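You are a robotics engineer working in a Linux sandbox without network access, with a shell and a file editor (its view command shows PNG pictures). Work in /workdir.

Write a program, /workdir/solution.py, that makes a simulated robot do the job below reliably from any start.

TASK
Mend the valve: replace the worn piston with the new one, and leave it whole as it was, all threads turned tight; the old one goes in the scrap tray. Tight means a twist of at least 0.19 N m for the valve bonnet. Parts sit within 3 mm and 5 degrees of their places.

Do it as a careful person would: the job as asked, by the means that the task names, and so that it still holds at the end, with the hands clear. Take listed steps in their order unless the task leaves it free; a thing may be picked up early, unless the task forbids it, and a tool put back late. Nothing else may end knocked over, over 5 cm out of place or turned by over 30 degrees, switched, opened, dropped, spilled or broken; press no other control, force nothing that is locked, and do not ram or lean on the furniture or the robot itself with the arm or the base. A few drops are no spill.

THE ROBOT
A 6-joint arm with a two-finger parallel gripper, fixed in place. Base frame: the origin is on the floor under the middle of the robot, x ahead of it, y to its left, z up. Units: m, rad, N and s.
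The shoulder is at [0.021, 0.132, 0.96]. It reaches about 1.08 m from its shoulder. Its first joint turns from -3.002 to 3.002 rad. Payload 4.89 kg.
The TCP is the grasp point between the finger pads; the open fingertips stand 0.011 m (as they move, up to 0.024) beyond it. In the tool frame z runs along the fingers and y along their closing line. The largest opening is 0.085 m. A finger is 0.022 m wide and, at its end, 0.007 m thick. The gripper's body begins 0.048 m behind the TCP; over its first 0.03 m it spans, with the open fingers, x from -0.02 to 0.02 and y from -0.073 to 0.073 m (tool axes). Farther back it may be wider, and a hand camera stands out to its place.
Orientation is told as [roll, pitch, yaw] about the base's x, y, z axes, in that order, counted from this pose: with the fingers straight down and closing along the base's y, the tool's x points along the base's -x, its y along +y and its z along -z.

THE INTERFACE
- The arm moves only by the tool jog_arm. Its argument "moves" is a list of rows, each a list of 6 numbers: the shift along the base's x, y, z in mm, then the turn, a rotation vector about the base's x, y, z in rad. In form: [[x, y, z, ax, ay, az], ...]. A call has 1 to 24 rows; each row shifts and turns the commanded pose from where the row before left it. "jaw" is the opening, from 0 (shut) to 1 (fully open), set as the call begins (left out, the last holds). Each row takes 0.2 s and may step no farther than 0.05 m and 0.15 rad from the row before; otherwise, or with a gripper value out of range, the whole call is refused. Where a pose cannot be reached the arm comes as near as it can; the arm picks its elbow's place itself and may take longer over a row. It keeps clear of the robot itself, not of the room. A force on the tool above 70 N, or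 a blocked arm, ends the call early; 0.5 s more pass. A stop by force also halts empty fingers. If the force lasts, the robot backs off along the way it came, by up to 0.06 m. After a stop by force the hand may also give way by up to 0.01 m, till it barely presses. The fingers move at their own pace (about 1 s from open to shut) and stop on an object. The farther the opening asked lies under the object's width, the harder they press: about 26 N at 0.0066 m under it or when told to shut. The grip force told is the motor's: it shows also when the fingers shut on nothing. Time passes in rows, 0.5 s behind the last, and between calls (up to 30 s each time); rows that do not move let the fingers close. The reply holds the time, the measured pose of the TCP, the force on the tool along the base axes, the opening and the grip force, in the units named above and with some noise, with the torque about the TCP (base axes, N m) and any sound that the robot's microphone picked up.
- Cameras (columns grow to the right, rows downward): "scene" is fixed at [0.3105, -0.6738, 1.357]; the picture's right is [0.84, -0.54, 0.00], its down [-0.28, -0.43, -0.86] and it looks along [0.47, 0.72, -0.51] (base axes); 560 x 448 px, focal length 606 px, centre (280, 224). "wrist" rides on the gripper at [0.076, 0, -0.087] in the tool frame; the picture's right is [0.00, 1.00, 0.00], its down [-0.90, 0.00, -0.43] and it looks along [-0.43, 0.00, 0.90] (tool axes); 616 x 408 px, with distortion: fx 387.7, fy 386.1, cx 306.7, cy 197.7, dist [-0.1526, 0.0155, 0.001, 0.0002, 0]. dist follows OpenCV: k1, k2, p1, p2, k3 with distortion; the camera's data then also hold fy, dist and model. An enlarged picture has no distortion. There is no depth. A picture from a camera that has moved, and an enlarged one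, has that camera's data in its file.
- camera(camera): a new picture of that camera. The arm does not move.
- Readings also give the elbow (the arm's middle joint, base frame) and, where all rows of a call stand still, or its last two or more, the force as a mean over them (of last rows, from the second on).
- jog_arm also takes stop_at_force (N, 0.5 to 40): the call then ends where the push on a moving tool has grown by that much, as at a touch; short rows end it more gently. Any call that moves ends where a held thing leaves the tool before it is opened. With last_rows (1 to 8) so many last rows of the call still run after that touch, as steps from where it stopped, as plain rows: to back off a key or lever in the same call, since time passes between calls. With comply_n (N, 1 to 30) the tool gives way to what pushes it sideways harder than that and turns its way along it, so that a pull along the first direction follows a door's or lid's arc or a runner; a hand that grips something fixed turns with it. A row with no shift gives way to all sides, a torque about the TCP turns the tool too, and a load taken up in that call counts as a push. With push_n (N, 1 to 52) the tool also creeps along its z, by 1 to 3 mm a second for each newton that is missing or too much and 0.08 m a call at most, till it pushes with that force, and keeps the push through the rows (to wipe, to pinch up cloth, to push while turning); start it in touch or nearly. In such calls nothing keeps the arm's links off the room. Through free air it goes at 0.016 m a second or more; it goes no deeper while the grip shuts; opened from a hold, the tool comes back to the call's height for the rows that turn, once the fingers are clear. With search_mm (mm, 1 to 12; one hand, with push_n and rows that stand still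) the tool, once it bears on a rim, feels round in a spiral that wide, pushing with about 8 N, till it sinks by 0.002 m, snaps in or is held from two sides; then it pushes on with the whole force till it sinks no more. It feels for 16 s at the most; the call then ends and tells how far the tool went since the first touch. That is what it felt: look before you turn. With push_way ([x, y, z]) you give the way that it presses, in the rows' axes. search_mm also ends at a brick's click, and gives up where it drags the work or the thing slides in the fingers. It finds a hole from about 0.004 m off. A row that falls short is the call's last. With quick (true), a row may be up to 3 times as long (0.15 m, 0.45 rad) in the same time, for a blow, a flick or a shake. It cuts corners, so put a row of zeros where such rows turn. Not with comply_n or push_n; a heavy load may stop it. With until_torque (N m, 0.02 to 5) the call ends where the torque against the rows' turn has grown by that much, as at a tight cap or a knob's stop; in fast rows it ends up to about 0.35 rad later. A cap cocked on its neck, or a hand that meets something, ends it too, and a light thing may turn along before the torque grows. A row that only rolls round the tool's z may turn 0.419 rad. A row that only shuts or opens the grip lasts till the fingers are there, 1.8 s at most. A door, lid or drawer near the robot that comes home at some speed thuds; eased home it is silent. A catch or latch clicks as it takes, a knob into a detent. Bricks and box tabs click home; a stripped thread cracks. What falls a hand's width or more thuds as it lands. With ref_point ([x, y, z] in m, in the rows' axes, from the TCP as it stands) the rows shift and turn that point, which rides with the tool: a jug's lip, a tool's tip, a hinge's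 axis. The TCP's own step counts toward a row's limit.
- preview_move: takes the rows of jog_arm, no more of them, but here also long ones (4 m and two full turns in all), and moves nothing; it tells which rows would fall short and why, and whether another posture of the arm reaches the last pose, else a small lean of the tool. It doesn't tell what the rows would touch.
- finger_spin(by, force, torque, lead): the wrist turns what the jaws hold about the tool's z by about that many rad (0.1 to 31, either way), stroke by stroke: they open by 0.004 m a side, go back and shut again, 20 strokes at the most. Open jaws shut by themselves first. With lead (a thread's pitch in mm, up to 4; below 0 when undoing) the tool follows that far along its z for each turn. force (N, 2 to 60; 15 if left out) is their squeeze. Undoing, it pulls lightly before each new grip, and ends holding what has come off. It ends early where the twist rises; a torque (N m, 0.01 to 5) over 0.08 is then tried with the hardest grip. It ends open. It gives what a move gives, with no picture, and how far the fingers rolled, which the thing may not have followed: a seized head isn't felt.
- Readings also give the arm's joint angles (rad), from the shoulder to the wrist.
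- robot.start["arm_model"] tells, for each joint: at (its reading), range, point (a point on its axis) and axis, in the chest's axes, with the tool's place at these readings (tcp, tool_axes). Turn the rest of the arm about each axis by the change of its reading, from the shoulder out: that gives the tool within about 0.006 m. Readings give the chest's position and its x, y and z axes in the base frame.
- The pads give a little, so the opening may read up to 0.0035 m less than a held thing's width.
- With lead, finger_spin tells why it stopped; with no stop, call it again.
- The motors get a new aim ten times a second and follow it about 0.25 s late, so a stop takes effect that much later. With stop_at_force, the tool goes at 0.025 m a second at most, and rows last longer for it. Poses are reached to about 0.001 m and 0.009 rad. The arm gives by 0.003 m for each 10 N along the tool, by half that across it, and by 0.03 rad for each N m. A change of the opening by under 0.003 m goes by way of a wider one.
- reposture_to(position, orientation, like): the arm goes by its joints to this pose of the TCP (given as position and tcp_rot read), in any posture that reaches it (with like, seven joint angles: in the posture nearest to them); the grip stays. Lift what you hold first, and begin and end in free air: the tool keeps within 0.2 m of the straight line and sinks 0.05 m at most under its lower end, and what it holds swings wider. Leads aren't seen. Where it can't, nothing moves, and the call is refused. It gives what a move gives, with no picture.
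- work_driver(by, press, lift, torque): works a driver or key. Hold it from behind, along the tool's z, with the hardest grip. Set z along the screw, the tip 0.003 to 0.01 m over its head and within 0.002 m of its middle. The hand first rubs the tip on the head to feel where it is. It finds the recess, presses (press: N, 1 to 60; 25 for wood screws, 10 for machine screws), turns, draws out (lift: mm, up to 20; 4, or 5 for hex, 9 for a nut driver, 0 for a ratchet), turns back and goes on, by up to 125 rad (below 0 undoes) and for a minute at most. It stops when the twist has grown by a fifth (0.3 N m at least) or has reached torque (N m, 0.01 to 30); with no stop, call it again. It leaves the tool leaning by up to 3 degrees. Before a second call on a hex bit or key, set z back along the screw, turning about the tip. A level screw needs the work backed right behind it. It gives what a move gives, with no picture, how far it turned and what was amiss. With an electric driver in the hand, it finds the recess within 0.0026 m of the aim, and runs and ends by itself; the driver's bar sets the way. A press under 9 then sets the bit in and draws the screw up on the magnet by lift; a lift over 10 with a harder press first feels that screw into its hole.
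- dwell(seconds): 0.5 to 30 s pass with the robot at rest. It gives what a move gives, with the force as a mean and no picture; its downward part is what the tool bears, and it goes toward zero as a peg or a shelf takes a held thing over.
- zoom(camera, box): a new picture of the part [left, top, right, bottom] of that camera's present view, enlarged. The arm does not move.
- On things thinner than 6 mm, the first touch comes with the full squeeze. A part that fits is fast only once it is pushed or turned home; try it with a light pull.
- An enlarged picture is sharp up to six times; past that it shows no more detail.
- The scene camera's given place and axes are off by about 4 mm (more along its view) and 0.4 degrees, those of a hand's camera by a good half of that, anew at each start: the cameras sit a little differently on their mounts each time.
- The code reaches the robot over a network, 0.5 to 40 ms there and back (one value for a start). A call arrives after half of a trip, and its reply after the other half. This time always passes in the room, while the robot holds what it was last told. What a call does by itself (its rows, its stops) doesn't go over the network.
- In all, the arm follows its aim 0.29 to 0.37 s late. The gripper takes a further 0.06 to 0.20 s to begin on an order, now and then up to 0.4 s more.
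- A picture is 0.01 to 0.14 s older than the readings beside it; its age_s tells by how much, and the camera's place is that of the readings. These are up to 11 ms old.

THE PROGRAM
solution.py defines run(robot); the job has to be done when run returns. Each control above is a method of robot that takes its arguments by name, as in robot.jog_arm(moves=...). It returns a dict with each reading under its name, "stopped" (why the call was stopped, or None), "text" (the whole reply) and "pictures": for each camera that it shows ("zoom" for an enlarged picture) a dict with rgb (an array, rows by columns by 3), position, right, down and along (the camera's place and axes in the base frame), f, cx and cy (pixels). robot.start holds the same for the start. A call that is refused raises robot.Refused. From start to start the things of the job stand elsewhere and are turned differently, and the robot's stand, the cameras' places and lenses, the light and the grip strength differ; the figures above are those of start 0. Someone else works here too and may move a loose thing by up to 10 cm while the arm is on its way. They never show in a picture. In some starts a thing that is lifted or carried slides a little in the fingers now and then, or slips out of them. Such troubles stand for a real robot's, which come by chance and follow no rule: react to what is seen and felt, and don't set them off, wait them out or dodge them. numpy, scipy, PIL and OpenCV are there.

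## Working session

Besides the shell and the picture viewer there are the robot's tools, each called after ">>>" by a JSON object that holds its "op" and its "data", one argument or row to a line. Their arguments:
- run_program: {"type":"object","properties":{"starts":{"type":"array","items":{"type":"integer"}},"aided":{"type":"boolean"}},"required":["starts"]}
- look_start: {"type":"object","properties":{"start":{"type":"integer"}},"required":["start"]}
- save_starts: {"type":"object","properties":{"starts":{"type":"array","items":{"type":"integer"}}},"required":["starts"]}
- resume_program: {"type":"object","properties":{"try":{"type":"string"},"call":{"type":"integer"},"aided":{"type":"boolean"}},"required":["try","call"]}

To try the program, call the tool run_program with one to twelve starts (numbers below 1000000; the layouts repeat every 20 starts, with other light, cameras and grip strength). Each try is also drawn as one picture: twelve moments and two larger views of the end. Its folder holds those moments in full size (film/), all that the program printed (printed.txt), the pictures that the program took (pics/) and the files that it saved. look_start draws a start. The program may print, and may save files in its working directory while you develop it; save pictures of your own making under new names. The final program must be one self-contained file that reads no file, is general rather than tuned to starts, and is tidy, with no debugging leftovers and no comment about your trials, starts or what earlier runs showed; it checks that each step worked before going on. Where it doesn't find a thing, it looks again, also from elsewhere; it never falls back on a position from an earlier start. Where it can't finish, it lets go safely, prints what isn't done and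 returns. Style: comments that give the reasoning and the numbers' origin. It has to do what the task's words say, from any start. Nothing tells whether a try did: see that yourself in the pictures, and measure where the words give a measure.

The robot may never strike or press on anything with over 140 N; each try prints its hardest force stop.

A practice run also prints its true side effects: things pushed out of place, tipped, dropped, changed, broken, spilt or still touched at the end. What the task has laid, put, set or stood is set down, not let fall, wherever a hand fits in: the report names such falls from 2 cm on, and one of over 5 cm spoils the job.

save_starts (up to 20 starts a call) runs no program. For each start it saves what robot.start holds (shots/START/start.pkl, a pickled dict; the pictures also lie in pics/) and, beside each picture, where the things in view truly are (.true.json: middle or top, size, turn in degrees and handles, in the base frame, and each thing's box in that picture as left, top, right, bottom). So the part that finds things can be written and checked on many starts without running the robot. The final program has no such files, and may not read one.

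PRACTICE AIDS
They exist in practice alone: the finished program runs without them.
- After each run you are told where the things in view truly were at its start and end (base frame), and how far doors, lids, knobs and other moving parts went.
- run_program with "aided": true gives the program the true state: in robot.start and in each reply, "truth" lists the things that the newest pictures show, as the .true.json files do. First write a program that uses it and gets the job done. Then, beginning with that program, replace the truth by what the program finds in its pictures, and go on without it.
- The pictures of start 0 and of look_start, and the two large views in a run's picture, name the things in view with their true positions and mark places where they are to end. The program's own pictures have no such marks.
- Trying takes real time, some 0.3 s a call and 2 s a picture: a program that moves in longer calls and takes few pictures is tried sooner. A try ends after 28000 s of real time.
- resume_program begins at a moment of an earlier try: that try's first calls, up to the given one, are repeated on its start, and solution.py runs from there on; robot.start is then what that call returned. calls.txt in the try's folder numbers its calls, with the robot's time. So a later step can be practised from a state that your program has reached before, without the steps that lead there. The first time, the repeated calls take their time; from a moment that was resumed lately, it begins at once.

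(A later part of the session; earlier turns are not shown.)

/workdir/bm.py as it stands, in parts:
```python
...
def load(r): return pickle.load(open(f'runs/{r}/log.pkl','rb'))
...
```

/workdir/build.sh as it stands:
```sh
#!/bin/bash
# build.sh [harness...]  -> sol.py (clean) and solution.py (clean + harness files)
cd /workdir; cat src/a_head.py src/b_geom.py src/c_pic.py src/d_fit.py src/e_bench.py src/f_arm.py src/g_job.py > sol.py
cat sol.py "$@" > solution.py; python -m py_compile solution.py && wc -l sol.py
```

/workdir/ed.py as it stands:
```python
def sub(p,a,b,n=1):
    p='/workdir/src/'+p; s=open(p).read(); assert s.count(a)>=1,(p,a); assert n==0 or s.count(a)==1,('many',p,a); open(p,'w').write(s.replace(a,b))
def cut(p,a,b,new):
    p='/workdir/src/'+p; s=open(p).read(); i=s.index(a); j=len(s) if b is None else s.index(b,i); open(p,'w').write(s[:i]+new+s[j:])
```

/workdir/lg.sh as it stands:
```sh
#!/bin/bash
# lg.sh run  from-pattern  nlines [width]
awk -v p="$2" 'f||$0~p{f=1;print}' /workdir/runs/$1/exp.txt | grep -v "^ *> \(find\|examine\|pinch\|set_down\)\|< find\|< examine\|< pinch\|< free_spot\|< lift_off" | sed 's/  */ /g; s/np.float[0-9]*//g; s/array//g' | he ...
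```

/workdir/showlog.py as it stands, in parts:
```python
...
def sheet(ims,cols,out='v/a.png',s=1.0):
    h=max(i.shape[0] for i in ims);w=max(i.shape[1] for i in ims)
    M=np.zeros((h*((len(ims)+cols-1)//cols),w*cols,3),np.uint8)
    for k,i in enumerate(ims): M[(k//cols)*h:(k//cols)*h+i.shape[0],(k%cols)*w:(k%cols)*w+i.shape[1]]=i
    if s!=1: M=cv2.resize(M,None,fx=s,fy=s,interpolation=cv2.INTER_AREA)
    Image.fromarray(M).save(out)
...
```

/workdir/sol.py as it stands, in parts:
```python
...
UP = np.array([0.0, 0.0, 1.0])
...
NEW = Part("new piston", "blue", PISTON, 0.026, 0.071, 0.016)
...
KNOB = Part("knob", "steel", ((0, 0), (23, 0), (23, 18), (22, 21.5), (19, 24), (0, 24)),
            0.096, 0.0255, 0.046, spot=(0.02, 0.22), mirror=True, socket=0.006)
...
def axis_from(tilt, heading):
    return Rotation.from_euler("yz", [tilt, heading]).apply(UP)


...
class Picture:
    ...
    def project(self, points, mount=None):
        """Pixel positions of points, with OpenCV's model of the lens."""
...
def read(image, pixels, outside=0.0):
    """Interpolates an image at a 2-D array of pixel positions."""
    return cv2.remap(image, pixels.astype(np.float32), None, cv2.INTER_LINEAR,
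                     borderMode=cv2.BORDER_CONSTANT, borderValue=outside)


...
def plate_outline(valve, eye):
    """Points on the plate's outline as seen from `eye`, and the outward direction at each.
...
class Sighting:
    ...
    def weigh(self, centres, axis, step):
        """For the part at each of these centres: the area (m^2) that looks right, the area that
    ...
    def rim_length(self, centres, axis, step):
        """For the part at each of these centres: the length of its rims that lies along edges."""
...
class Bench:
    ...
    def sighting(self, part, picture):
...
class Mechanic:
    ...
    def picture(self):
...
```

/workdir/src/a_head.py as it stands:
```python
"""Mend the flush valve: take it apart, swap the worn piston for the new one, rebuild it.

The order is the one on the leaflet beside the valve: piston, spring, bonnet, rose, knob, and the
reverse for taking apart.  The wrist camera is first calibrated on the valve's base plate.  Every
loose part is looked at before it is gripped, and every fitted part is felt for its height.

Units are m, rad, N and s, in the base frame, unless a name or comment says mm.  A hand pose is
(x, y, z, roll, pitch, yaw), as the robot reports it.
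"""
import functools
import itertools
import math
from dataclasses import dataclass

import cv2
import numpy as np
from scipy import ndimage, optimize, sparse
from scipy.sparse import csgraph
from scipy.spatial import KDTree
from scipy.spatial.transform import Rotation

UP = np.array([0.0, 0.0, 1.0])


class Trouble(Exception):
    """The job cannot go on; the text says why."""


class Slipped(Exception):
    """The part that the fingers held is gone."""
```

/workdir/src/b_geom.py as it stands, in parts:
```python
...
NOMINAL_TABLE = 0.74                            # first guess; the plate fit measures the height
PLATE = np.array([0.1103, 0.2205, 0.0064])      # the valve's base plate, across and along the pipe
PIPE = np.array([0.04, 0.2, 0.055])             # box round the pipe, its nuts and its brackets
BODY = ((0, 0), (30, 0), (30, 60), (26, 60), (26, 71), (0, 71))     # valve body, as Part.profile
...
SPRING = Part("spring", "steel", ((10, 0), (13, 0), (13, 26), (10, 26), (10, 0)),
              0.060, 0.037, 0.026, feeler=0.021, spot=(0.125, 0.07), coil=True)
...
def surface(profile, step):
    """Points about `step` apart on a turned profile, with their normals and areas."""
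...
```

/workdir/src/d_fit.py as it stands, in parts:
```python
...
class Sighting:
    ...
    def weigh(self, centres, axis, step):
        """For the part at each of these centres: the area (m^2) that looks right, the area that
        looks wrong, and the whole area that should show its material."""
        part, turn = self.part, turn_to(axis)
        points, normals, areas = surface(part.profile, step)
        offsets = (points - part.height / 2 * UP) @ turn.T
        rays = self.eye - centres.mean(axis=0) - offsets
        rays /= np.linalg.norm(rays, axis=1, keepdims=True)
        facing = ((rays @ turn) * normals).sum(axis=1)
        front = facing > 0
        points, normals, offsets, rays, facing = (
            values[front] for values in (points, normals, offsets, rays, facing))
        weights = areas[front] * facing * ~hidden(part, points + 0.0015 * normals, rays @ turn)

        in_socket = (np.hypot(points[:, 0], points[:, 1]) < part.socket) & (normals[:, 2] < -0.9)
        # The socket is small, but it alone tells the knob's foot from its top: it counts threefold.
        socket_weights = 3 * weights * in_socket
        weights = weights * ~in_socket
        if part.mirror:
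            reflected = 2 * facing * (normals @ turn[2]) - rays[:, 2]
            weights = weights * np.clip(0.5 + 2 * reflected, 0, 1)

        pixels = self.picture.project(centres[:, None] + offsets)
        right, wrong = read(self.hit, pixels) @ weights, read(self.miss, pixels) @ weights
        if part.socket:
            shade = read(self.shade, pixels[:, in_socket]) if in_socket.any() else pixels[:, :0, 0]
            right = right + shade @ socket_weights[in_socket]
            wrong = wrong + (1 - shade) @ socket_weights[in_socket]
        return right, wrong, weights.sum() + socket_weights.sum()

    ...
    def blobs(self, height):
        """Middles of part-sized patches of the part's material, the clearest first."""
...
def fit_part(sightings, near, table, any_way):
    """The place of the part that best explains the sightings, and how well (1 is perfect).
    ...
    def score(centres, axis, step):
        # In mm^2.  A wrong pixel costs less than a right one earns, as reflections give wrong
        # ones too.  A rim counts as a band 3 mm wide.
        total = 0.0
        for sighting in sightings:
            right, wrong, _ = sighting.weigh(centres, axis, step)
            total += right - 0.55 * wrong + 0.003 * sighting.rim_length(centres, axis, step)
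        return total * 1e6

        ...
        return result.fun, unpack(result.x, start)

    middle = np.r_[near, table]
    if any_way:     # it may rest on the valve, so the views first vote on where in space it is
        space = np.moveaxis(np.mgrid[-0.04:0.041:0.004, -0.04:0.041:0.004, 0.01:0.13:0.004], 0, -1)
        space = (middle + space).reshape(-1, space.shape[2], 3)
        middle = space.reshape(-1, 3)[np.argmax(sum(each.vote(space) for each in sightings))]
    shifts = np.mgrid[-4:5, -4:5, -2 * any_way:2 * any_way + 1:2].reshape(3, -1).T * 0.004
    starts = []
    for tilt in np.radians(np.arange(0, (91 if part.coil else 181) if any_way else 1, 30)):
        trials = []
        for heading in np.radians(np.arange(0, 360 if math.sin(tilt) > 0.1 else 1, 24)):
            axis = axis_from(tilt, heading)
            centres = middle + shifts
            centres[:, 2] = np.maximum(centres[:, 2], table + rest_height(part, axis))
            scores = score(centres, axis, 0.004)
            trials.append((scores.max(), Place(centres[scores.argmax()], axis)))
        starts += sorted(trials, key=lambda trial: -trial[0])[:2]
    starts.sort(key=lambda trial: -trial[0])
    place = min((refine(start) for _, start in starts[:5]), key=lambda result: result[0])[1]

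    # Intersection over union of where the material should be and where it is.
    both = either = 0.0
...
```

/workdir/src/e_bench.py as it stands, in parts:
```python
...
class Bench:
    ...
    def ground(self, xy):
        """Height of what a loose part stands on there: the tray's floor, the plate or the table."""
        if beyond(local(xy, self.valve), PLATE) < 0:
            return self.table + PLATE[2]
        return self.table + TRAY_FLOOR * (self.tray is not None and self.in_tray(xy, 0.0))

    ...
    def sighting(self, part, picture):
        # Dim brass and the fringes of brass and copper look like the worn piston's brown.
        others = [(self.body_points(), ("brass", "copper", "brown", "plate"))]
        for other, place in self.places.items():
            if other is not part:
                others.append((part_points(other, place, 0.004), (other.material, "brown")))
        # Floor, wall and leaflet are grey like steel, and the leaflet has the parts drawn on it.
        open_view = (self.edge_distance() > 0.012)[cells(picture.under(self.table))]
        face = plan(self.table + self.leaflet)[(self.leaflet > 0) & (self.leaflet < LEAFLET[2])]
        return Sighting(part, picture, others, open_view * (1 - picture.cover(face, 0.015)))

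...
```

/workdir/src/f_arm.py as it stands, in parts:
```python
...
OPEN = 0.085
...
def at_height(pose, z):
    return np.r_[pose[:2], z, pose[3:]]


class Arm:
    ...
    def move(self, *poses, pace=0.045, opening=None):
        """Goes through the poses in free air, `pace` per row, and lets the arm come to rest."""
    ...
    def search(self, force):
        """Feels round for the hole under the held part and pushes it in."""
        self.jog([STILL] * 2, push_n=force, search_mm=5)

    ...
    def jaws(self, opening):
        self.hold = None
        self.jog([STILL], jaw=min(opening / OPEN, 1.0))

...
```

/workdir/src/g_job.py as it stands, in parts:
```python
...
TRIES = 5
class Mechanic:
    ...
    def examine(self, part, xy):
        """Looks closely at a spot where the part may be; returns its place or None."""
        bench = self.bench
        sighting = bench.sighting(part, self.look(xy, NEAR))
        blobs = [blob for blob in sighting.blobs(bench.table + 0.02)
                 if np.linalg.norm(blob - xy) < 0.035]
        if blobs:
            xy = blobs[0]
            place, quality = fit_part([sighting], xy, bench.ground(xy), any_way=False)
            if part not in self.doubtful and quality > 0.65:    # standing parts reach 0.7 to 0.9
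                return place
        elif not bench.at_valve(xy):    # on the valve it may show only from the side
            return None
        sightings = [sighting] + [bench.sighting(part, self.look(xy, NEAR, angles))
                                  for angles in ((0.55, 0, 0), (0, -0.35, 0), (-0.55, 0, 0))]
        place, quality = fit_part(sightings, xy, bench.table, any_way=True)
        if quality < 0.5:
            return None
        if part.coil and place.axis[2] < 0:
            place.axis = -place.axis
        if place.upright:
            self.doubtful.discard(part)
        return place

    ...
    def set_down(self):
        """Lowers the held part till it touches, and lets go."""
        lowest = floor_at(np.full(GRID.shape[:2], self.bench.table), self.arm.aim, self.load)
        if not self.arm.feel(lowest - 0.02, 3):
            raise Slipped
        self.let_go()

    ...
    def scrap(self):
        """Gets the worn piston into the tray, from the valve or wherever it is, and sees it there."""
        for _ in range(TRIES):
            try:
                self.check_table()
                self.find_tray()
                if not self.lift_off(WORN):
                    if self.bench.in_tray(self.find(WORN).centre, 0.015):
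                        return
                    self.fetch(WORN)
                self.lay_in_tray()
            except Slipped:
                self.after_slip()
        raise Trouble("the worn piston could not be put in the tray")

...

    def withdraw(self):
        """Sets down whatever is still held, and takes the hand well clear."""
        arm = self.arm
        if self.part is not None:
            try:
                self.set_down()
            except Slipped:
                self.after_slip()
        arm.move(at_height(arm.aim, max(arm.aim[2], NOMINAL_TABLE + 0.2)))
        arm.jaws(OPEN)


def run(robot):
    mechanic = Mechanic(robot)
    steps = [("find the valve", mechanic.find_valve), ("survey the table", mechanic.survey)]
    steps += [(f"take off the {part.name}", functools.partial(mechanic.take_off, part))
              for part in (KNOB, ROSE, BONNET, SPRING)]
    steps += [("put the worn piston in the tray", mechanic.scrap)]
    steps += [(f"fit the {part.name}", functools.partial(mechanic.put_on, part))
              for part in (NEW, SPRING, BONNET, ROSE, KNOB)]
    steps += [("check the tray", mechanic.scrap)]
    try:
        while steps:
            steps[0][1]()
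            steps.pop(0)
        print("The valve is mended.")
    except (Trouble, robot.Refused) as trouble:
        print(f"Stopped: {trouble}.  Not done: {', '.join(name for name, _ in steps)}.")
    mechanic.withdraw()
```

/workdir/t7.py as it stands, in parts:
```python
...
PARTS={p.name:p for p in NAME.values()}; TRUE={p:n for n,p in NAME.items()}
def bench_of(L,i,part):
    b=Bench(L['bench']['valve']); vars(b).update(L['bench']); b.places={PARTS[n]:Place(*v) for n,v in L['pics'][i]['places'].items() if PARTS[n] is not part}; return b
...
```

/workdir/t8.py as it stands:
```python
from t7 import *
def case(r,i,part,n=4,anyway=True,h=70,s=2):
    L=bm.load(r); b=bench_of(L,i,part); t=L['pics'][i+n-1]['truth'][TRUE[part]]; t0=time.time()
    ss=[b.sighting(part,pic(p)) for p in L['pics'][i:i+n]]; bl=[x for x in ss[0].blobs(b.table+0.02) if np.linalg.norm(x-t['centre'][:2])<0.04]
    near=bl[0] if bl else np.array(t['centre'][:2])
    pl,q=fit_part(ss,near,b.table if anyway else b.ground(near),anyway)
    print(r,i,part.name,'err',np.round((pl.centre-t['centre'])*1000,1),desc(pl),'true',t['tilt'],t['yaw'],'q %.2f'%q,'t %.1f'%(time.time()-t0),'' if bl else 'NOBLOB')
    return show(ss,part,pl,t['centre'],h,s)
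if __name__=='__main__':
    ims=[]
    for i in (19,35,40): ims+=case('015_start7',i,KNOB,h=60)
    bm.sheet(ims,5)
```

```bash
cd /workdir && ./lg.sh 015_start7 "DROP new piston row 9" 200 170 | grep -v "fit .* up\|^ X\|^ pic" | head -24; cat > t9.py <<'E'
from t8 import *
import sol
r,i,part='015_start7',19,KNOB
L=bm.load(r); b=bench_of(L,i,part); t=L['pics'][i]['truth'][TRUE[part]]
ss=[b.sighting(part,pic(p)) for p in L['pics'][i:i+4]]
c=np.array(t['centre'])
for tilt,heads in ((28,(153,)),(85,range(0,360,30)),(85,(50,55,60,65,70))):
  for h in heads:
    ax=axis_from(math.radians(tilt),math.radians(h)); cc=c-[0.002,0.0004,0.0022] if tilt==28 else c
    W=np.array([[*[x*1e6 for x in (lambda w:(w[0][0],w[1][0],w[2]))(s.weigh(cc[None],ax,0.002))],3000*s.rim_length(cc[None],ax,0.002)[0]] for s in ss]).sum(0)
    print(tilt,h,np.round(W),round(W[0]-0.55*W[1]+W[3]))
bm.sheet(case('015_start7',95,NEW,h=90),5)
E
python t9.py
```

```text
 DROP new piston row 9 of 10 V+ [0. 0.001 0.152]
 > after_slip 
 > take_off new piston
 > lift_off new piston
 fit new piston 4 any P([ 0.7919 -0.0993 0.804 ] tilt 171 head -161) q 0.59
 TRUE new piston err mm [ -5.1 -3.3 -27. ] tilt 25 yaw -43.0
 > fetch new piston
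 fit new piston 4 any P([ 0.7972 -0.0972 0.8295] tilt 23 head 32) q 0.77
 TRUE new piston err mm [ 0.2 -1.2 -1.5] tilt 25 yaw -43.0
 > stand_up new piston P([ 0.7972 -0.0972 0.8295] tilt 23 head 32)
 grips 236 ([ 0.7962 -0.0978 0.8416 0. 0. 0.5549],0.0420,-0.3991) cpu 0.4
 < feel 0.8416 8 = False | t972.3 p[ 0.797 -0.0984 0.8398 0. 0.003 0.55 ] o0.0657 F[0.6, 0.2, -0.5] Tz0.01
 < shut_on 0.0420 = True | t975.3 p[ 0.796 -0.0976 0.8413 0.005 -0.003 0.557 ] o0.0414 F[-1.2, 2.4, 0.4] Tz0.03
 < feel 0.8608 25 = False | t977.0 p[ 0.7957 -0.0971 0.8605 0.002 -0.003 0.559 ] o0.0414 F[-0.1, -0.1, -0.3] Tz0.03
 < carry [ 0.745 0.18 0.7825 0. -0.3991 1.5708] = None | t985.7 p[ 0.7445 0.1819 0.8003 0.003 -0.398 1.562 ] o0.0414 F[0.0, 0.6, -0.6] Tz0.01
 HELD new piston [0.5 3.1 5. ] tilt 3
 < feel 0.7625 3 = True | t987.9 p[ 0.7446 0.1818 0.7807 0.003 -0.398 1.562 ] o0.0414 F[-0.3, 0.1, 0.5] Tz0.02
 fit new piston 4 any P([0.7437 0.1866 0.7709] tilt 1 head 144) q 0.88
 TRUE new piston err mm [-0.3 -0.4 -0.1] tilt 0 yaw 14.0
 < feel 0.8109 8 = False | t1025.1 p[ 0.745 0.1871 0.8104 -0.001 0. 0.003 ] o0.0404 F[0.5, 0.4, 0.5] Tz0.01
 < shut_on 0.0160 = True | t1027.4 p[ 0.7439 0.1864 0.8106 -0.002 0. -0.005 ] o0.0158 F[0.1, -0.6, -0.7] Tz0.0
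 > lay_out 
 < carry [0.69 0. 0.812 0. 0. 0. ] = None | t1032.7 p[ 0.6901 0.0025 0.8241 -0.002 0. -0.005 ] o0.0158 F[-0.2, 0.3, -0.5] Tz-0.02
 HELD new piston [-0.2 0.7 -0.1] tilt 0
28 153 [2647. 1552. 4839. 1832.] 3626
85 0 [1436.  953. 2670.  293.] 1205
85 30 [1671.  685. 2671.  206.] 1501
85 60 [1956.  301. 2647. 1252.] 3041
85 90 [1734.  520. 2598.  145.] 1592
85 120 [1548.  791. 2578.  613.] 1727
85 150 [1406.  983. 2552.  485.] 1350
85 180 [1331. 1049. 2567.  578.] 1332
85 210 [1368.  930. 2547. -170.] 686
85 240 [1458.  784. 2575.  -12.] 1015
85 270 [1625.  606. 2604.  162.] 1454
85 300 [1537.  764. 2635.  444.] 1560
85 330 [1414.  993. 2665.  327.] 1195
85 50 [1864.  430. 2668.  881.] 2509
85 55 [1934.  342. 2659. 1147.] 2893
85 60 [1956.  301. 2647. 1252.] 3041
85 65 [1948.  291. 2632. 1092.] 2880
85 70 [1902.  323. 2615.  750.] 2474
015_start7 95 new piston err [ 0.1 -1.3 -1.5] tilt 22 head 31 true 25 -43.0 q 0.76 t 19.2 
```

View /workdir/v/a.png

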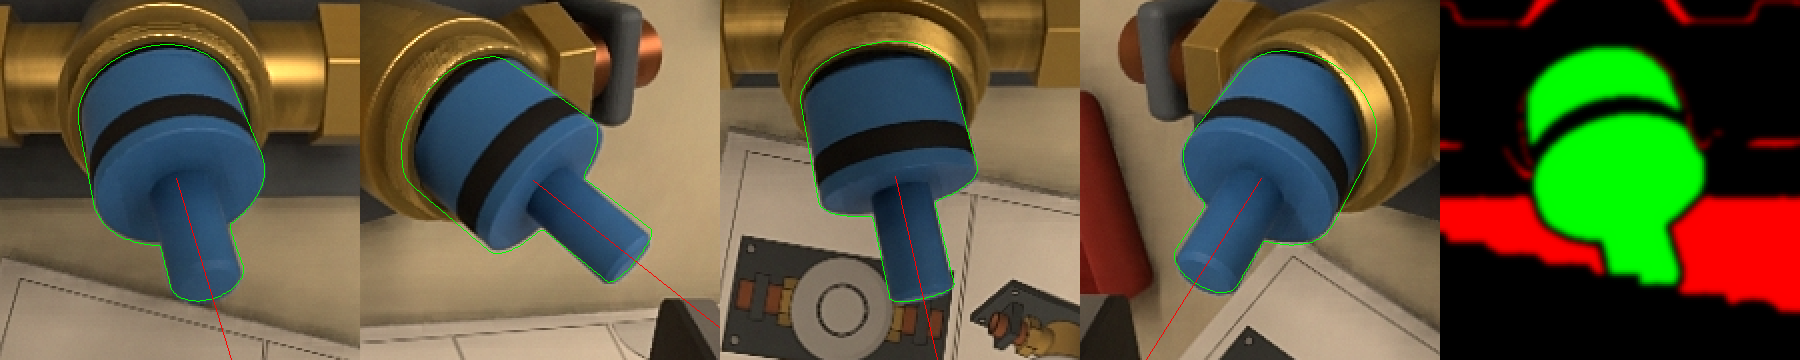

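```bash
cd /workdir && python - <<'E'
import pickle,numpy as np
C=pickle.load(open('cases.pkl','rb'))
for part in ('spring','knob','rose','bonnet','new piston','worn piston'):
    good=[c['q'] for c in C if c['run']>='015' and c['part']==part and c['n']==1 and c['t'] and c['t']['tilt'] in (0,180 if part=='spring' else 0) and np.linalg.norm(c['c']-c['t']['centre'])<0.01]
    lying=[c['q'] for c in C if c['run']>='015' and c['part']==part and c['n']==1 and c['t'] and 10<c['t']['tilt']<170 and np.linalg.norm(c['c']-c['t']['centre'])<0.04]
    false=[c['q'] for c in C if c['run']>='015' and c['part']==part and c['n']==1 and c['t'] and np.linalg.norm(c['c']-c['t']['centre'])>0.04]
    fa=[c['q'] for c in C if c['run']>='015' and c['part']==part and c['n']==4 and c['t'] and np.linalg.norm(c['c']-c['t']['centre'])>0.04]
    ga=[c['q'] for c in C if c['run']>='015' and c['part']==part and c['n']==4 and c['t'] and np.linalg.norm(c['c']-c['t']['centre'])<0.04]
    f=lambda x:(len(x),np.round(np.percentile(x,[0,10,50,100]),2).tolist()) if x else None
    print(part,'up',f(good),'lying',f(lying),'false',f(false),'| any',f(ga),'false',f(fa))
E
cat > t10.py <<'E'
from t8 import *
L=bm.load('015_start13'); b=bench_of(L,40,SPRING); ims=[]
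for i in (39,40,44):
    p=pic(L['pics'][i]); s=b.sighting(SPRING,p); print(s.blobs(b.table+0.02)-b.valve[:2])
    ims+=[np.clip(p.raw['rgb']*1.5,0,255).astype(np.uint8),(np.dstack([s.miss,s.hit,0*s.hit]).clip(0,1)*255).astype(np.uint8)]
bm.sheet(ims,2)
E
python t10.py
```

```text
spring up (23, [0.59, 0.64, 0.69, 0.72]) lying (4, [0.46, 0.47, 0.5, 0.54]) false (78, [0.17, 0.25, 0.28, 0.36]) | any (15, [0.0, 0.27, 0.76, 0.82]) false (78, [0.0, 0.23, 0.31, 0.35])
knob up (33, [0.77, 0.79, 0.79, 0.8]) lying (7, [0.45, 0.5, 0.54, 0.57]) false None | any (21, [0.53, 0.56, 0.79, 0.8]) false (2, [0.0, 0.01, 0.06, 0.11])
rose up (33, [0.75, 0.84, 0.85, 0.85]) lying None false None | any (13, [0.72, 0.74, 0.8, 0.81]) false None
bonnet up (38, [0.93, 0.94, 0.94, 0.95]) lying (2, [0.69, 0.71, 0.81, 0.93]) false None | any (15, [0.18, 0.81, 0.91, 0.92]) false (2, [0.0, 0.0, 0.0, 0.0])
new piston up (37, [0.87, 0.9, 0.9, 0.91]) lying (4, [0.63, 0.63, 0.66, 0.72]) false None | any (13, [0.59, 0.75, 0.88, 0.9]) false (3, [0.0, 0.0, 0.0, 0.0])
worn piston up (17, [0.83, 0.84, 0.86, 0.87]) lying (12, [0.51, 0.51, 0.57, 0.64]) false (3, [0.56, 0.57, 0.59, 0.85]) | any (17, [0.6, 0.63, 0.75, 0.85]) false (4, [0.0, 0.22, 0.74, 0.85])
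[[-0.06  0.1 ]
 [-0.06 -0.09]
 [ 0.04 -0.1 ]
 [-0.01 -0.25]
 [ 0.04  0.1 ]
 [-0.06 -0.02]
 [-0.06  0.04]
 [-0.06 -0.05]
 [ 0.04  0.04]]
[[-0.06 -0.09]
 [-0.06  0.1 ]
 [ 0.04 -0.09]
 [ 0.03  0.1 ]
 [-0.06  0.04]
 [-0.06 -0.05]]
[[-0.06  0.09]
 [-0.06 -0.1 ]
 [ 0.03 -0.1 ]
 [ 0.04  0.09]
 [-0.01 -0.27]
 [ 0.03 -0.02]
 [-0.06 -0.04]
 [-0.06  0.04]]
```

View /workdir/v/a.png

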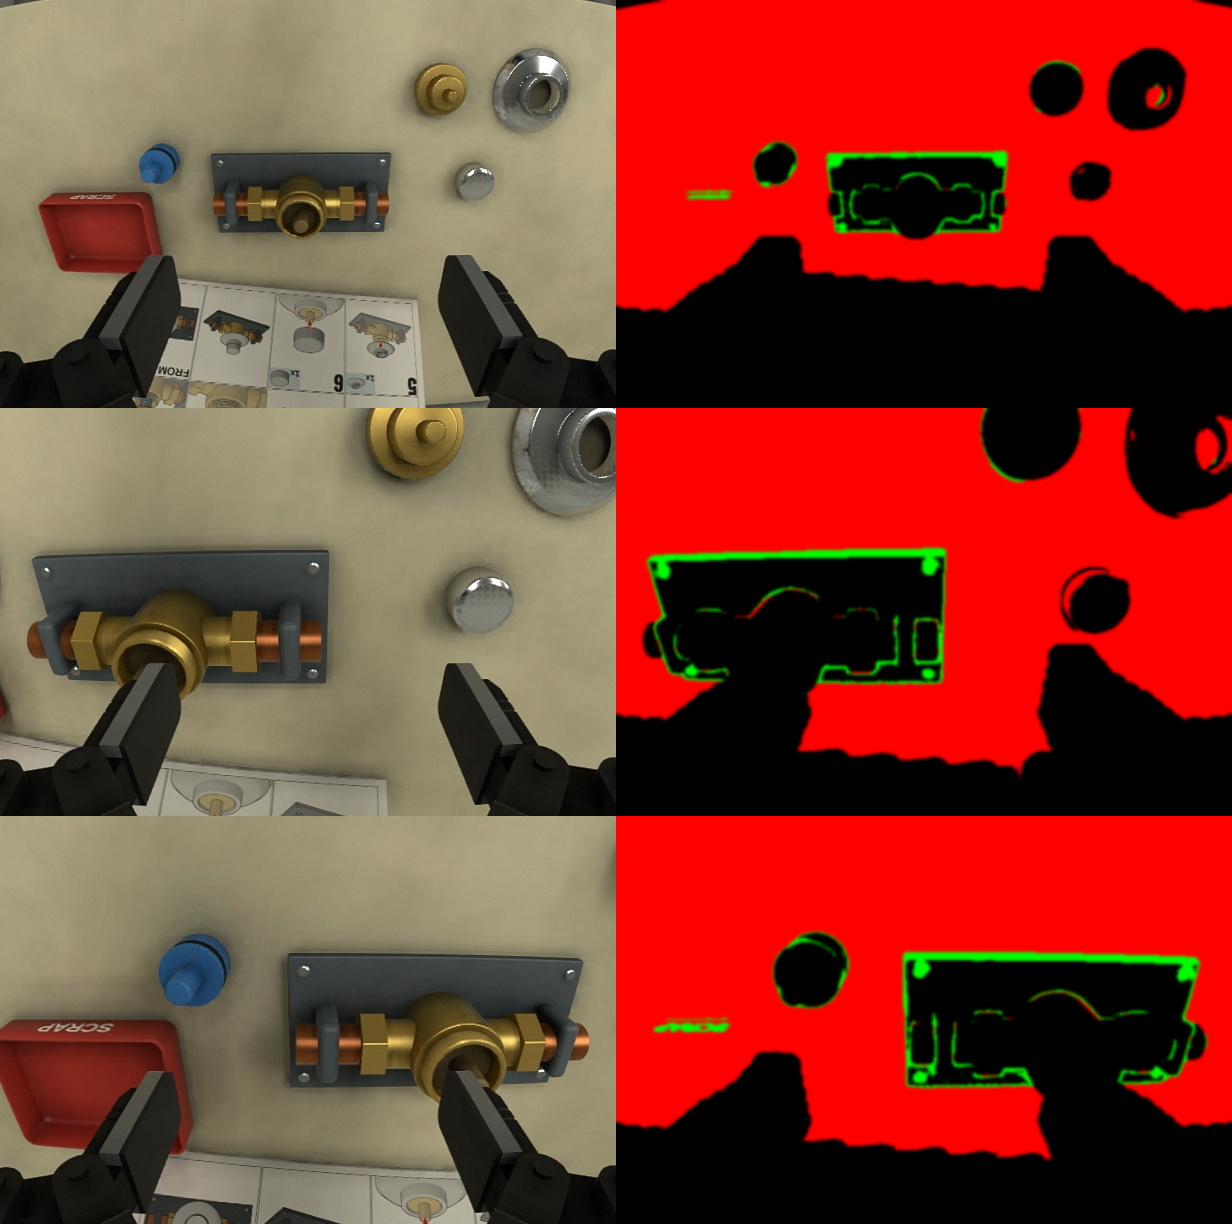

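```bash
cd /workdir && python - <<'E'
from ed import *
sub('b_geom.py','''PIPE = np''','''SCREWS = np.array([0.09, 0.2, 0.0])             # the rectangle of its four screw heads
PIPE = np''')
sub('e_bench.py','''        for other, place in self.places.items():
            if other is not part:
                others.append(''','''        # The plate's screws are steel, and its edges blur to the same tint.
        screws = SCREWS / 2 * [[1, 1, 0], [1, -1, 0], [-1, 1, 0], [-1, -1, 0]] + PLATE[2] * UP
        screws = self.valve[:3] + Rotation.from_rotvec(self.valve[3] * UP).apply(screws)
        edges = plate_outline(self.valve, picture.told_origin)[0]
        others.append((np.vstack([screws, edges, edges + PLATE[2] / 2 * UP]), ("steel",)))
        for other, place in self.places.items():
            if other is not part:
                others.append(''')
cut('d_fit.py','''        if part.mirror:
            reflected''','''        if part.socket:
            shade''','''        sure = weights
        if part.mirror:     # what reflects downward may show the table, and counts only if right
            reflected = 2 * facing * (normals @ turn[2]) - rays[:, 2]
            sure = weights * np.clip(0.5 + 2 * reflected, 0, 1)

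        pixels = self.picture.project(centres[:, None] + offsets)
        right, wrong = read(self.hit, pixels) @ weights, read(self.miss, pixels) @ sure
''')
sub('d_fit.py','return right, wrong, weights.sum() + socket_weights.sum()','return right, wrong, sure.sum() + socket_weights.sum()')
sub('d_fit.py','''            centres = middle + shifts
''','''            centres = middle + shifts + any_way * lopsided * axis
''')
sub('d_fit.py','''    starts = []
''','''    points, _, areas = surface(part.profile, 0.004)
    lopsided = part.height / 2 - np.average(points[:, 2], weights=areas)    # centre over its bulk
    starts = []
''')
E
./build.sh; python t10.py; cat > bench.py <<'E'
import sys,pickle,time,numpy as np
from t8 import *
import sol
C=pickle.load(open('cases.pkl','rb')); Ls={}
def go(c):
    if c['run'] not in Ls: Ls.clear(); Ls[c['run']]=bm.load(c['run'])
    L=Ls[c['run']]; part=PARTS[c['part']]; i=c['i']; b=bench_of(L,i,part); t=c['t']; t0=time.time()
    ss=[b.sighting(part,pic(p)) for p in L['pics'][i:i+c['n']]]; bl=[x for x in ss[0].blobs(b.table+0.02) if np.linalg.norm(x-t['centre'][:2])<0.045]
    near=bl[0] if bl else np.array(t['centre'][:2])
    pl,q=fit_part(ss,near,b.table if c['n']>1 else b.ground(near),c['n']>1)
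    tl=math.degrees(math.acos(pl.axis[2].clip(-1,1))); e=(pl.centre-t['centre'])*1000
    dt=min(abs(tl-t['tilt']),abs(180-tl-t['tilt']) if part.coil else 999)
    return f"{c['run']} {i} {part.name} {np.round(e,1)} tilt {tl:.0f} true {t['tilt']} q {q:.2f} was {c['q']} t {time.time()-t0:.0f} {'' if bl else 'NOBLOB'} {'BAD' if np.abs(e).max()>2.5 or dt>9 else ''}"
if __name__=='__main__':
    import multiprocessing as mp
    sel=[c for c in C if c['t'] and np.linalg.norm(c['c'][:2]-c['t']['centre'][:2])<0.04 and c['q']>0.2 and eval(sys.argv[1])]
    sel=sel[::int(sys.argv[2]) if len(sys.argv)>2 else 1]
    with mp.Pool(2) as P:
        for s in P.imap(go,sel): print(s,flush=True)
E
export OMP_NUM_THREADS=1 OPENBLAS_NUM_THREADS=1; python bench.py "c['n']>1 and c['run']>'015' and (c['part'] in ('knob','rose') and c['t']['tilt']>3 or c['run']=='015_start7' and c['i'] in (95,99))"
```

```text
1447 sol.py
[[-0.01 -0.25]]
[[-0.05  0.1 ]]
[[-0.01 -0.27]
 [ 0.03 -0.02]
 [ 0.03 -0.09]]
015_start4 30 rose [ 1.2  0.  -2.2] tilt 3 true 5 q 0.85 was 0.74 t 48  
015_start5 14 knob [1.  0.3 1.1] tilt 18 true 15 q 0.76 was 0.69 t 21  
015_start7 19 knob [-2.1 -0.6  0. ] tilt 39 true 83 q 0.60 was 0.56 t 16  BAD
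015_start7 23 knob [-2.6 -1.5 -0.6] tilt 34 true 83 q 0.60 was 0.56 t 14  BAD
015_start7 27 knob [-0.8 -1.4  0.9] tilt 87 true 83 q 0.79 was 0.54 t 17  
015_start7 31 knob [-2.5 -1.8 -1.2] tilt 32 true 83 q 0.57 was 0.53 t 16  BAD
015_start7 35 knob [-0.2 -1.3  0.1] tilt 95 true 90 q 0.80 was 0.58 t 15  
015_start7 40 knob [ 0.3 -0.7  0.8] tilt 84 true 83 q 0.75 was 0.7 t 16  
015_start7 95 new piston [ 0.1 -1.3 -1.5] tilt 22 true 25 q 0.76 was 0.59 t 14  
015_start7 99 new piston [ 0.3 -1.2 -1.5] tilt 23 true 25 q 0.77 was 0.77 t 18  
```

```bash
cd /workdir && export OMP_NUM_THREADS=1 OPENBLAS_NUM_THREADS=1; python - <<'E'
from ed import *
cut('d_fit.py','''        # In mm^2.  A wrong''','''        total = 0.0''','''        # In mm^2; a rim counts as a band 3 mm wide.
''')
sub('d_fit.py','right - 0.55 * wrong','right - wrong')
E
./build.sh; python bench.py "c['n']>1 and c['run']>'014' and (c['t']['tilt']>3 and c['t']['tilt']<177)"
```

```text
1446 sol.py
014_start7 37 new piston [ 0.5  0.4 -0.2] tilt 90 true 90 q 0.82 was 0.82 t 18  
014_start7 58 spring [-0.4  0.1  0.6] tilt 87 true 90 q 0.77 was 0.37 t 12  
014_start7 72 spring [-0.4 -0.3  0.3] tilt 88 true 90 q 0.77 was 0.38 t 12  
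014_start7 84 spring [-0.1 -0.3 -0. ] tilt 89 true 90 q 0.75 was 0.39 t 11  
014_start7 150 spring [-0.3  0.1  0.5] tilt 87 true 90 q 0.77 was 0.4 t 12  
014_start7 159 spring [-0.3 -0.9  0.4] tilt 87 true 90 q 0.77 was 0.39 t 11  
014_start9 46 spring [ 0.3 -0.4  0.2] tilt 87 true 90 q 0.77 was 0.42 t 8  
015_start0 20 spring [-0.5  0.2  0.1] tilt 88 true 90 q 0.75 was 0.68 t 12  
015_start0 42 worn piston [-0.2 -0.  -0.4] tilt 90 true 90 q 0.75 was 0.75 t 18  
015_start0 46 worn piston [-0.3  0.1 -0.4] tilt 90 true 90 q 0.76 was 0.76 t 16  
015_start0 56 worn piston [ 0.6 -0.8 -0.3] tilt 90 true 90 q 0.70 was 0.69 t 17  
015_start0 60 worn piston [ 0.6 -0.7 -0.4] tilt 90 true 90 q 0.70 was 0.7 t 19  
015_start12 65 bonnet [0.7 0.2 0.3] tilt 121 true 122 q 0.81 was 0.81 t 22  
015_start12 70 bonnet [ 0.1 -0.1  0.2] tilt 119 true 122 q 0.82 was 0.82 t 24  
015_start2 43 worn piston [ 0.6 -0.9 -0.8] tilt 93 true 90 q 0.64 was 0.64 t 21  
015_start2 47 worn piston [ 0.7 -0.7 -1. ] tilt 92 true 90 q 0.66 was 0.66 t 19  
015_start4 30 rose [ 1.2 -0.3 -2.1] tilt 2 true 5 q 0.85 was 0.74 t 41  
015_start4 61 worn piston [ 1.3 -0.1 -1.5] tilt 90 true 90 q 0.60 was 0.6 t 19  
015_start4 71 new piston [ 0.3  0.7 -0.3] tilt 91 true 90 q 0.83 was 0.83 t 18  
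015_start4 91 worn piston [ 1.3  0.3 -1.3] tilt 92 true 90 q 0.61 was 0.61 t 19  
015_start5 14 knob [1.  0.3 1.1] tilt 18 true 15 q 0.76 was 0.69 t 16  
015_start5 52 worn piston [ 1.1  0.  -0.1] tilt 87 true 90 q 0.73 was 0.73 t 20  
015_start5 56 worn piston [ 0.5  0.  -0. ] tilt 89 true 90 q 0.73 was 0.73 t 21  
015_start5 73 new piston [ 0.7  1.1 -0. ] tilt 90 true 90 q 0.82 was 0.82 t 26  
015_start5 94 new piston [-0.3 -0.2  0. ] tilt 90 true 90 q 0.87 was 0.87 t 24  
015_start7 19 knob [-1.   0.2  0.9] tilt 83 true 83 q 0.82 was 0.56 t 18  
015_start7 23 knob [-0.3 -0.1  0.9] tilt 83 true 83 q 0.82 was 0.56 t 17  
015_start7 27 knob [-0.9 -0.9  0.8] tilt 84 true 83 q 0.81 was 0.54 t 18  
015_start7 31 knob [-1.   0.   0.9] tilt 84 true 83 q 0.81 was 0.53 t 19  
015_start7 35 knob [-0.1 -1.1  0.2] tilt 95 true 90 q 0.80 was 0.58 t 17  
015_start7 40 knob [ 0.5 -0.4  0.4] tilt 84 true 83 q 0.76 was 0.7 t 18  
015_start7 67 spring [0.8 0.4 0.9] tilt 90 true 90 q 0.72 was 0.69 t 13  
015_start7 73 spring [-0.  -0.4  0.7] tilt 85 true 90 q 0.79 was 0.79 t 14  
015_start7 77 spring [0.2 0.3 0.3] tilt 87 true 90 q 0.79 was 0.79 t 14  
015_start7 95 new piston [ 0.1 -1.3 -1.5] tilt 22 true 25 q 0.77 was 0.59 t 19  
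015_start7 99 new piston [ 0.2 -1.3 -1.5] tilt 23 true 25 q 0.77 was 0.77 t 19  
015_start8 67 new piston [ 0.7  0.6 -0.3] tilt 90 true 90 q 0.75 was 0.75 t 18  
015_start9 36 worn piston [ 0.6 -1.  -0.4] tilt 90 true 90 q 0.75 was 0.75 t 21  
015_start9 40 worn piston [ 0.8 -0.9 -0.4] tilt 90 true 90 q 0.75 was 0.75 t 18  
```

```bash
cd /workdir && export OMP_NUM_THREADS=1 OPENBLAS_NUM_THREADS=1; python bench.py "c['n']==1 and c['run']>'015'" > b1.txt; python - <<'E'
import re,collections,numpy as np
D=collections.defaultdict(list)
for l in open('b1.txt'):
    m=re.match(r'(\S+) (\d+) (.*) \[(.*)\] tilt (\d+) true (\d+) q (\S+)',l); e=np.array(m.group(4).split(),float)
    up=int(m.group(6)) in (0,180); D[m.group(3),up].append([*e,float(m.group(7))])
    if up and np.abs(e).max()>2: print(l.strip())
for k,v in sorted(D.items()):
    v=np.array(v); print(k,len(v),'mean',v.mean(0).round(2),'sd',v.std(0).round(2),'q',v[:,3].min(),v[:,3].max())
E
python bench.py "c['n']>1 and c['run']>'015' and c['t']['tilt'] in (0,180)" 3
```

```text
015_start12 35 spring [ 23.9  -2.3 -52.7] tilt 0 true 0 q 0.33 was 0.33 t 1  BAD
015_start2 36 spring [ -0.6  -0.3 -11.5] tilt 0 true 180 q 0.72 was 0.72 t 0  BAD
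015_start2 74 spring [  0.5  -0.3 -11.5] tilt 0 true 180 q 0.69 was 0.69 t 1  BAD
('bonnet', False) 2 mean [7.8  5.1  5.9  0.81] sd [7.9  4.3  0.   0.12] q 0.69 0.93
('bonnet', True) 38 mean [-0.21 -0.2   0.75  0.94] sd [0.4  0.38 0.17 0.01] q 0.93 0.96
('knob', False) 7 mean [ 0.3  -2.97 -9.31  0.58] sd [3.1  2.11 2.17 0.02] q 0.55 0.61
('knob', True) 33 mean [ 0.48 -0.07  0.75  0.89] sd [0.39 0.4  0.22 0.01] q 0.85 0.89
('new piston', False) 4 mean [ 1.9  -7.72 10.88  0.67] sd [6.1  4.23 0.16 0.04] q 0.63 0.72
('new piston', True) 37 mean [-0.09  0.11  0.81  0.9 ] sd [0.32 0.28 0.18 0.01] q 0.87 0.91
('rose', False) 1 mean [ 2.   -0.3  -3.9   0.89] sd [0. 0. 0. 0.] q 0.89 0.89
('rose', True) 33 mean [0.13 0.04 1.27 0.93] sd [0.38 0.38 0.18 0.01] q 0.87 0.93
('spring', False) 4 mean [-2.1   0.92  1.02  0.51] sd [0.86 0.79 0.45 0.06] q 0.41 0.58
('spring', True) 26 mean [ 1.3  -0.13 -2.27  0.68] sd [ 4.59  0.57 10.6   0.07] q 0.33 0.72
('worn piston', False) 12 mean [ 3.86  0.34 10.68  0.57] sd [6.1  6.85 0.16 0.04] q 0.51 0.64
('worn piston', True) 17 mean [-0.16  0.1   0.79  0.86] sd [0.33 0.4  0.16 0.01] q 0.83 0.87
015_start0 24 spring [0.  0.2 0.8] tilt 6 true 0 q 0.78 was 0.78 t 11  
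015_start0 64 worn piston [ 0.5  0.3 -0.1] tilt 1 true 0 q 0.85 was 0.85 t 19  
015_start0 90 bonnet [ 1.  -0.2 -1.5] tilt 0 true 0 q 0.92 was 0.92 t 29  
015_start1 28 rose [ 0.5  0.2 -0.3] tilt 0 true 0 q 0.90 was 0.79 t 44  
015_start10 21 rose [ 1.5  0.2 -0.1] tilt 0 true 0 q 0.90 was 0.8 t 47  
015_start10 44 worn piston [ 0.8  0.7 -0.8] tilt 1 true 0 q 0.77 was 0.77 t 15  
015_start12 35 spring [-0.1 -0.2 -1.3] tilt 6 true 0 q 0.59 was 0.65 t 12  
015_start13 21 knob [ 0.5 -0.3  0.3] tilt 0 true 0 q 0.89 was 0.8 t 17  
015_start2 32 spring [-0.5  0.2  0.5] tilt 5 true 180 q 0.80 was 0.8 t 11  
015_start4 23 knob [ 0.4 -0.2 -0.3] tilt 0 true 0 q 0.89 was 0.8 t 18  
015_start4 75 new piston [ 0.6  0.5 -0.3] tilt 0 true 0 q 0.90 was 0.9 t 18  
015_start5 33 rose [ 0.5  0.4 -0.2] tilt 0 true 0 q 0.91 was 0.81 t 45  
015_start5 98 new piston [-0.3  0.2 -0.1] tilt 0 true 0 q 0.90 was 0.9 t 16  
015_start6 28 bonnet [ 0.5 -0.2 -1.2] tilt 0 true 0 q 0.92 was 0.92 t 27  
015_start7 60 spring [-1.1 -0.1  1. ] tilt 6 true 180 q 0.75 was 0.74 t 14  
015_start7 117 bonnet [ 0.2 -0.  -1.2] tilt 0 true 0 q 0.93 was 0.92 t 27  
015_start8 23 knob [0.4 0.5 0. ] tilt 0 true 0 q 0.88 was 0.79 t 20  
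015_start8 62 new piston [ 0.5  0.1 -0.1] tilt 1 true 0 q 0.90 was 0.9 t 17  
015_start8 85 spring [1.  0.6 0.5] tilt 6 true 0 q 0.77 was 0.76 t 11  
015_start9 23 bonnet [ 1.4 -1.  -1.4] tilt 0 true 0 q 0.92 was 0.92 t 23  
```

```bash
cd /workdir && python - <<'E'
import glob,re,numpy as np
n=0
for d in sorted(glob.glob('runs/01[45]_*')):
    L=open(d+'/exp.txt').read().split('\n')
    for i,l in enumerate(L):
        m=re.search(r'HELD (.*) \[(.*)\] tilt (\d+)',l)
        if m:
            n+=1; e=np.array(m.group(2).split(),float)
            if np.abs(e).max()>2.6 or 3<int(m.group(3))<177: print(d[5:],i,l.strip(), '|', L[i-1].split('|')[0].strip()[:70])
print(n)
E
grep -h "twist" runs/015_start{0,2,4,5,7,8,12}/exp.txt | awk '{printf "%s ", $4} END{print ""}'; grep -h "is_seated =" runs/015_*/exp.txt | awk '{print $4}' | sort | uniq -c; grep -h "< search\|X search" runs/015_*/exp.txt | wc -l;  grep -h "insert =" runs/015_*/exp.txt | awk '{print $4}' | sort | uniq -c
```

```text
015_start0 144 HELD spring [-0.2 -0.2  0.1] tilt 4 | < carry [0.74   0.265  0.7659 0.     0.9792 1.5708] = None
015_start0 261 HELD worn piston [0.3 3.5 4.3] tilt 1 | < carry [0.6    0.32   0.7971 0.     1.0504 1.5708] = None
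015_start0 322 HELD worn piston [-0.3  2.   5.3] tilt 0 | < carry [0.745  0.27   0.7681 0.     1.0448 1.5708] = None
015_start12 373 HELD bonnet [0.4 2.2 2.4] tilt 20 | < carry [0.555  0.255  0.7622 0.     1.0821 1.5708] = None
015_start4 349 HELD new piston [-0.2  2.6  4.5] tilt 1 | < carry [0.71   0.245  0.7679 0.     1.0558 1.5708] = None
015_start5 71 HELD knob [-0.3 -4.3 -0.7] tilt 38 | < carry [0.61   0.3    0.7745 0.     0.3032 1.5708] = None
015_start5 289 HELD worn piston [0.3 1.7 5. ] tilt 1 | < carry [0.695  0.35   0.7806 0.     1.0328 1.5708] = None
015_start5 372 HELD new piston [-0.3  2.6  5. ] tilt 1 | < carry [0.705  0.35   0.7684 0.     1.0478 1.5708] = None
015_start5 463 HELD new piston [0.6 2.7 4.5] tilt 1 | < carry [0.705  0.35   0.7684 0.     1.0506 1.5708] = None
015_start7 350 HELD spring [ -0.5 -11.8  -3.6] tilt 134 | < carry [0.755  0.21   0.7601 0.     1.0821 1.5708] = None
015_start7 376 HELD spring [-0.5 -0.1 -1.6] tilt 112 | < carry [0.755  0.205  0.7613 0.     1.0821 1.5708] = None
015_start7 512 HELD new piston [0.5 3.1 5. ] tilt 3 | < carry [ 0.745   0.18    0.7825  0.     -0.3991  1.5708] = None
015_start8 320 HELD new piston [0.1 4.1 1.7] tilt 12 | < carry [ 0.695   0.28    0.7748  0.     -0.6981  1.5708] = None
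015_start9 236 HELD worn piston [-0.1  2.3  4.4] tilt 0 | < carry [0.65   0.17   0.772  0.     1.0471 1.5708] = None
113
0.0167 0.1467 0.2267 0.2367 0.1967 0.2367 0.3167 0.3433 0.0033 0.2800 0.3167 0.3633 -0.0100 0.1433 0.2367 0.2900 0.2100 0.0900 0.3000 0.3433 0.0033 0.1867 0.2200 0.2867 0.3300 0.0233 0.1400 0.1933 0.2633 0.2900 0.3333 0.5700 -0.0067 0.2500 0.2833 0.3500 0.0067 0.2400 0.3033 0.3267 0.3600 
     35 True
1
     35 True
```

```bash
cd /workdir && python - <<'E'
from ed import *
sub('g_job.py','''            if part not in self.doubtful and quality > 0.65:    # standing parts reach 0.7 to 0.9
''','''            # Standing parts reach 0.85 and fallen ones 0.7 at most; a coil reaches 0.7 and 0.55.
            if part not in self.doubtful and quality > (0.63 if part.coil else 0.78):
''')
sub('g_job.py','''        """Gets the worn piston into the tray, from the valve or wherever it is, and sees it there."""
        for _ in range(TRIES):''','''        """Gets the worn piston into the tray, from wherever it is, and sees it there."""
        for _ in range(TRIES + 1):''')
cut('g_job.py','''    def withdraw(self):''','''def run(robot):''','''    def withdraw(self):
        """Sets down whatever is still held, and takes the hand well clear."""
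        arm = self.arm
        with contextlib.suppress(Slipped):
            if self.part is not None:
                self.set_down()
        arm.jaws(min(arm.opening + 0.01, OPEN))
        with contextlib.suppress(Trouble):
            arm.move(at_height(arm.aim, max(arm.aim[2], NOMINAL_TABLE + 0.2)))


''')
sub('a_head.py','import functools','import contextlib\nimport functools')
E
./build.sh harness.py; awk 'length>100{print FILENAME": "FNR": "length}' src/*.py
```

```text
1447 sol.py
src/c_pic.py: 91: 103
src/c_pic.py: 104: 104
src/c_pic.py: 106: 101
src/c_pic.py: 109: 102
src/c_pic.py: 157: 101
src/d_fit.py: 73: 103
src/g_job.py: 47: 101
src/g_job.py: 155: 101
src/g_job.py: 333: 104
src/g_job.py: 446: 101
```

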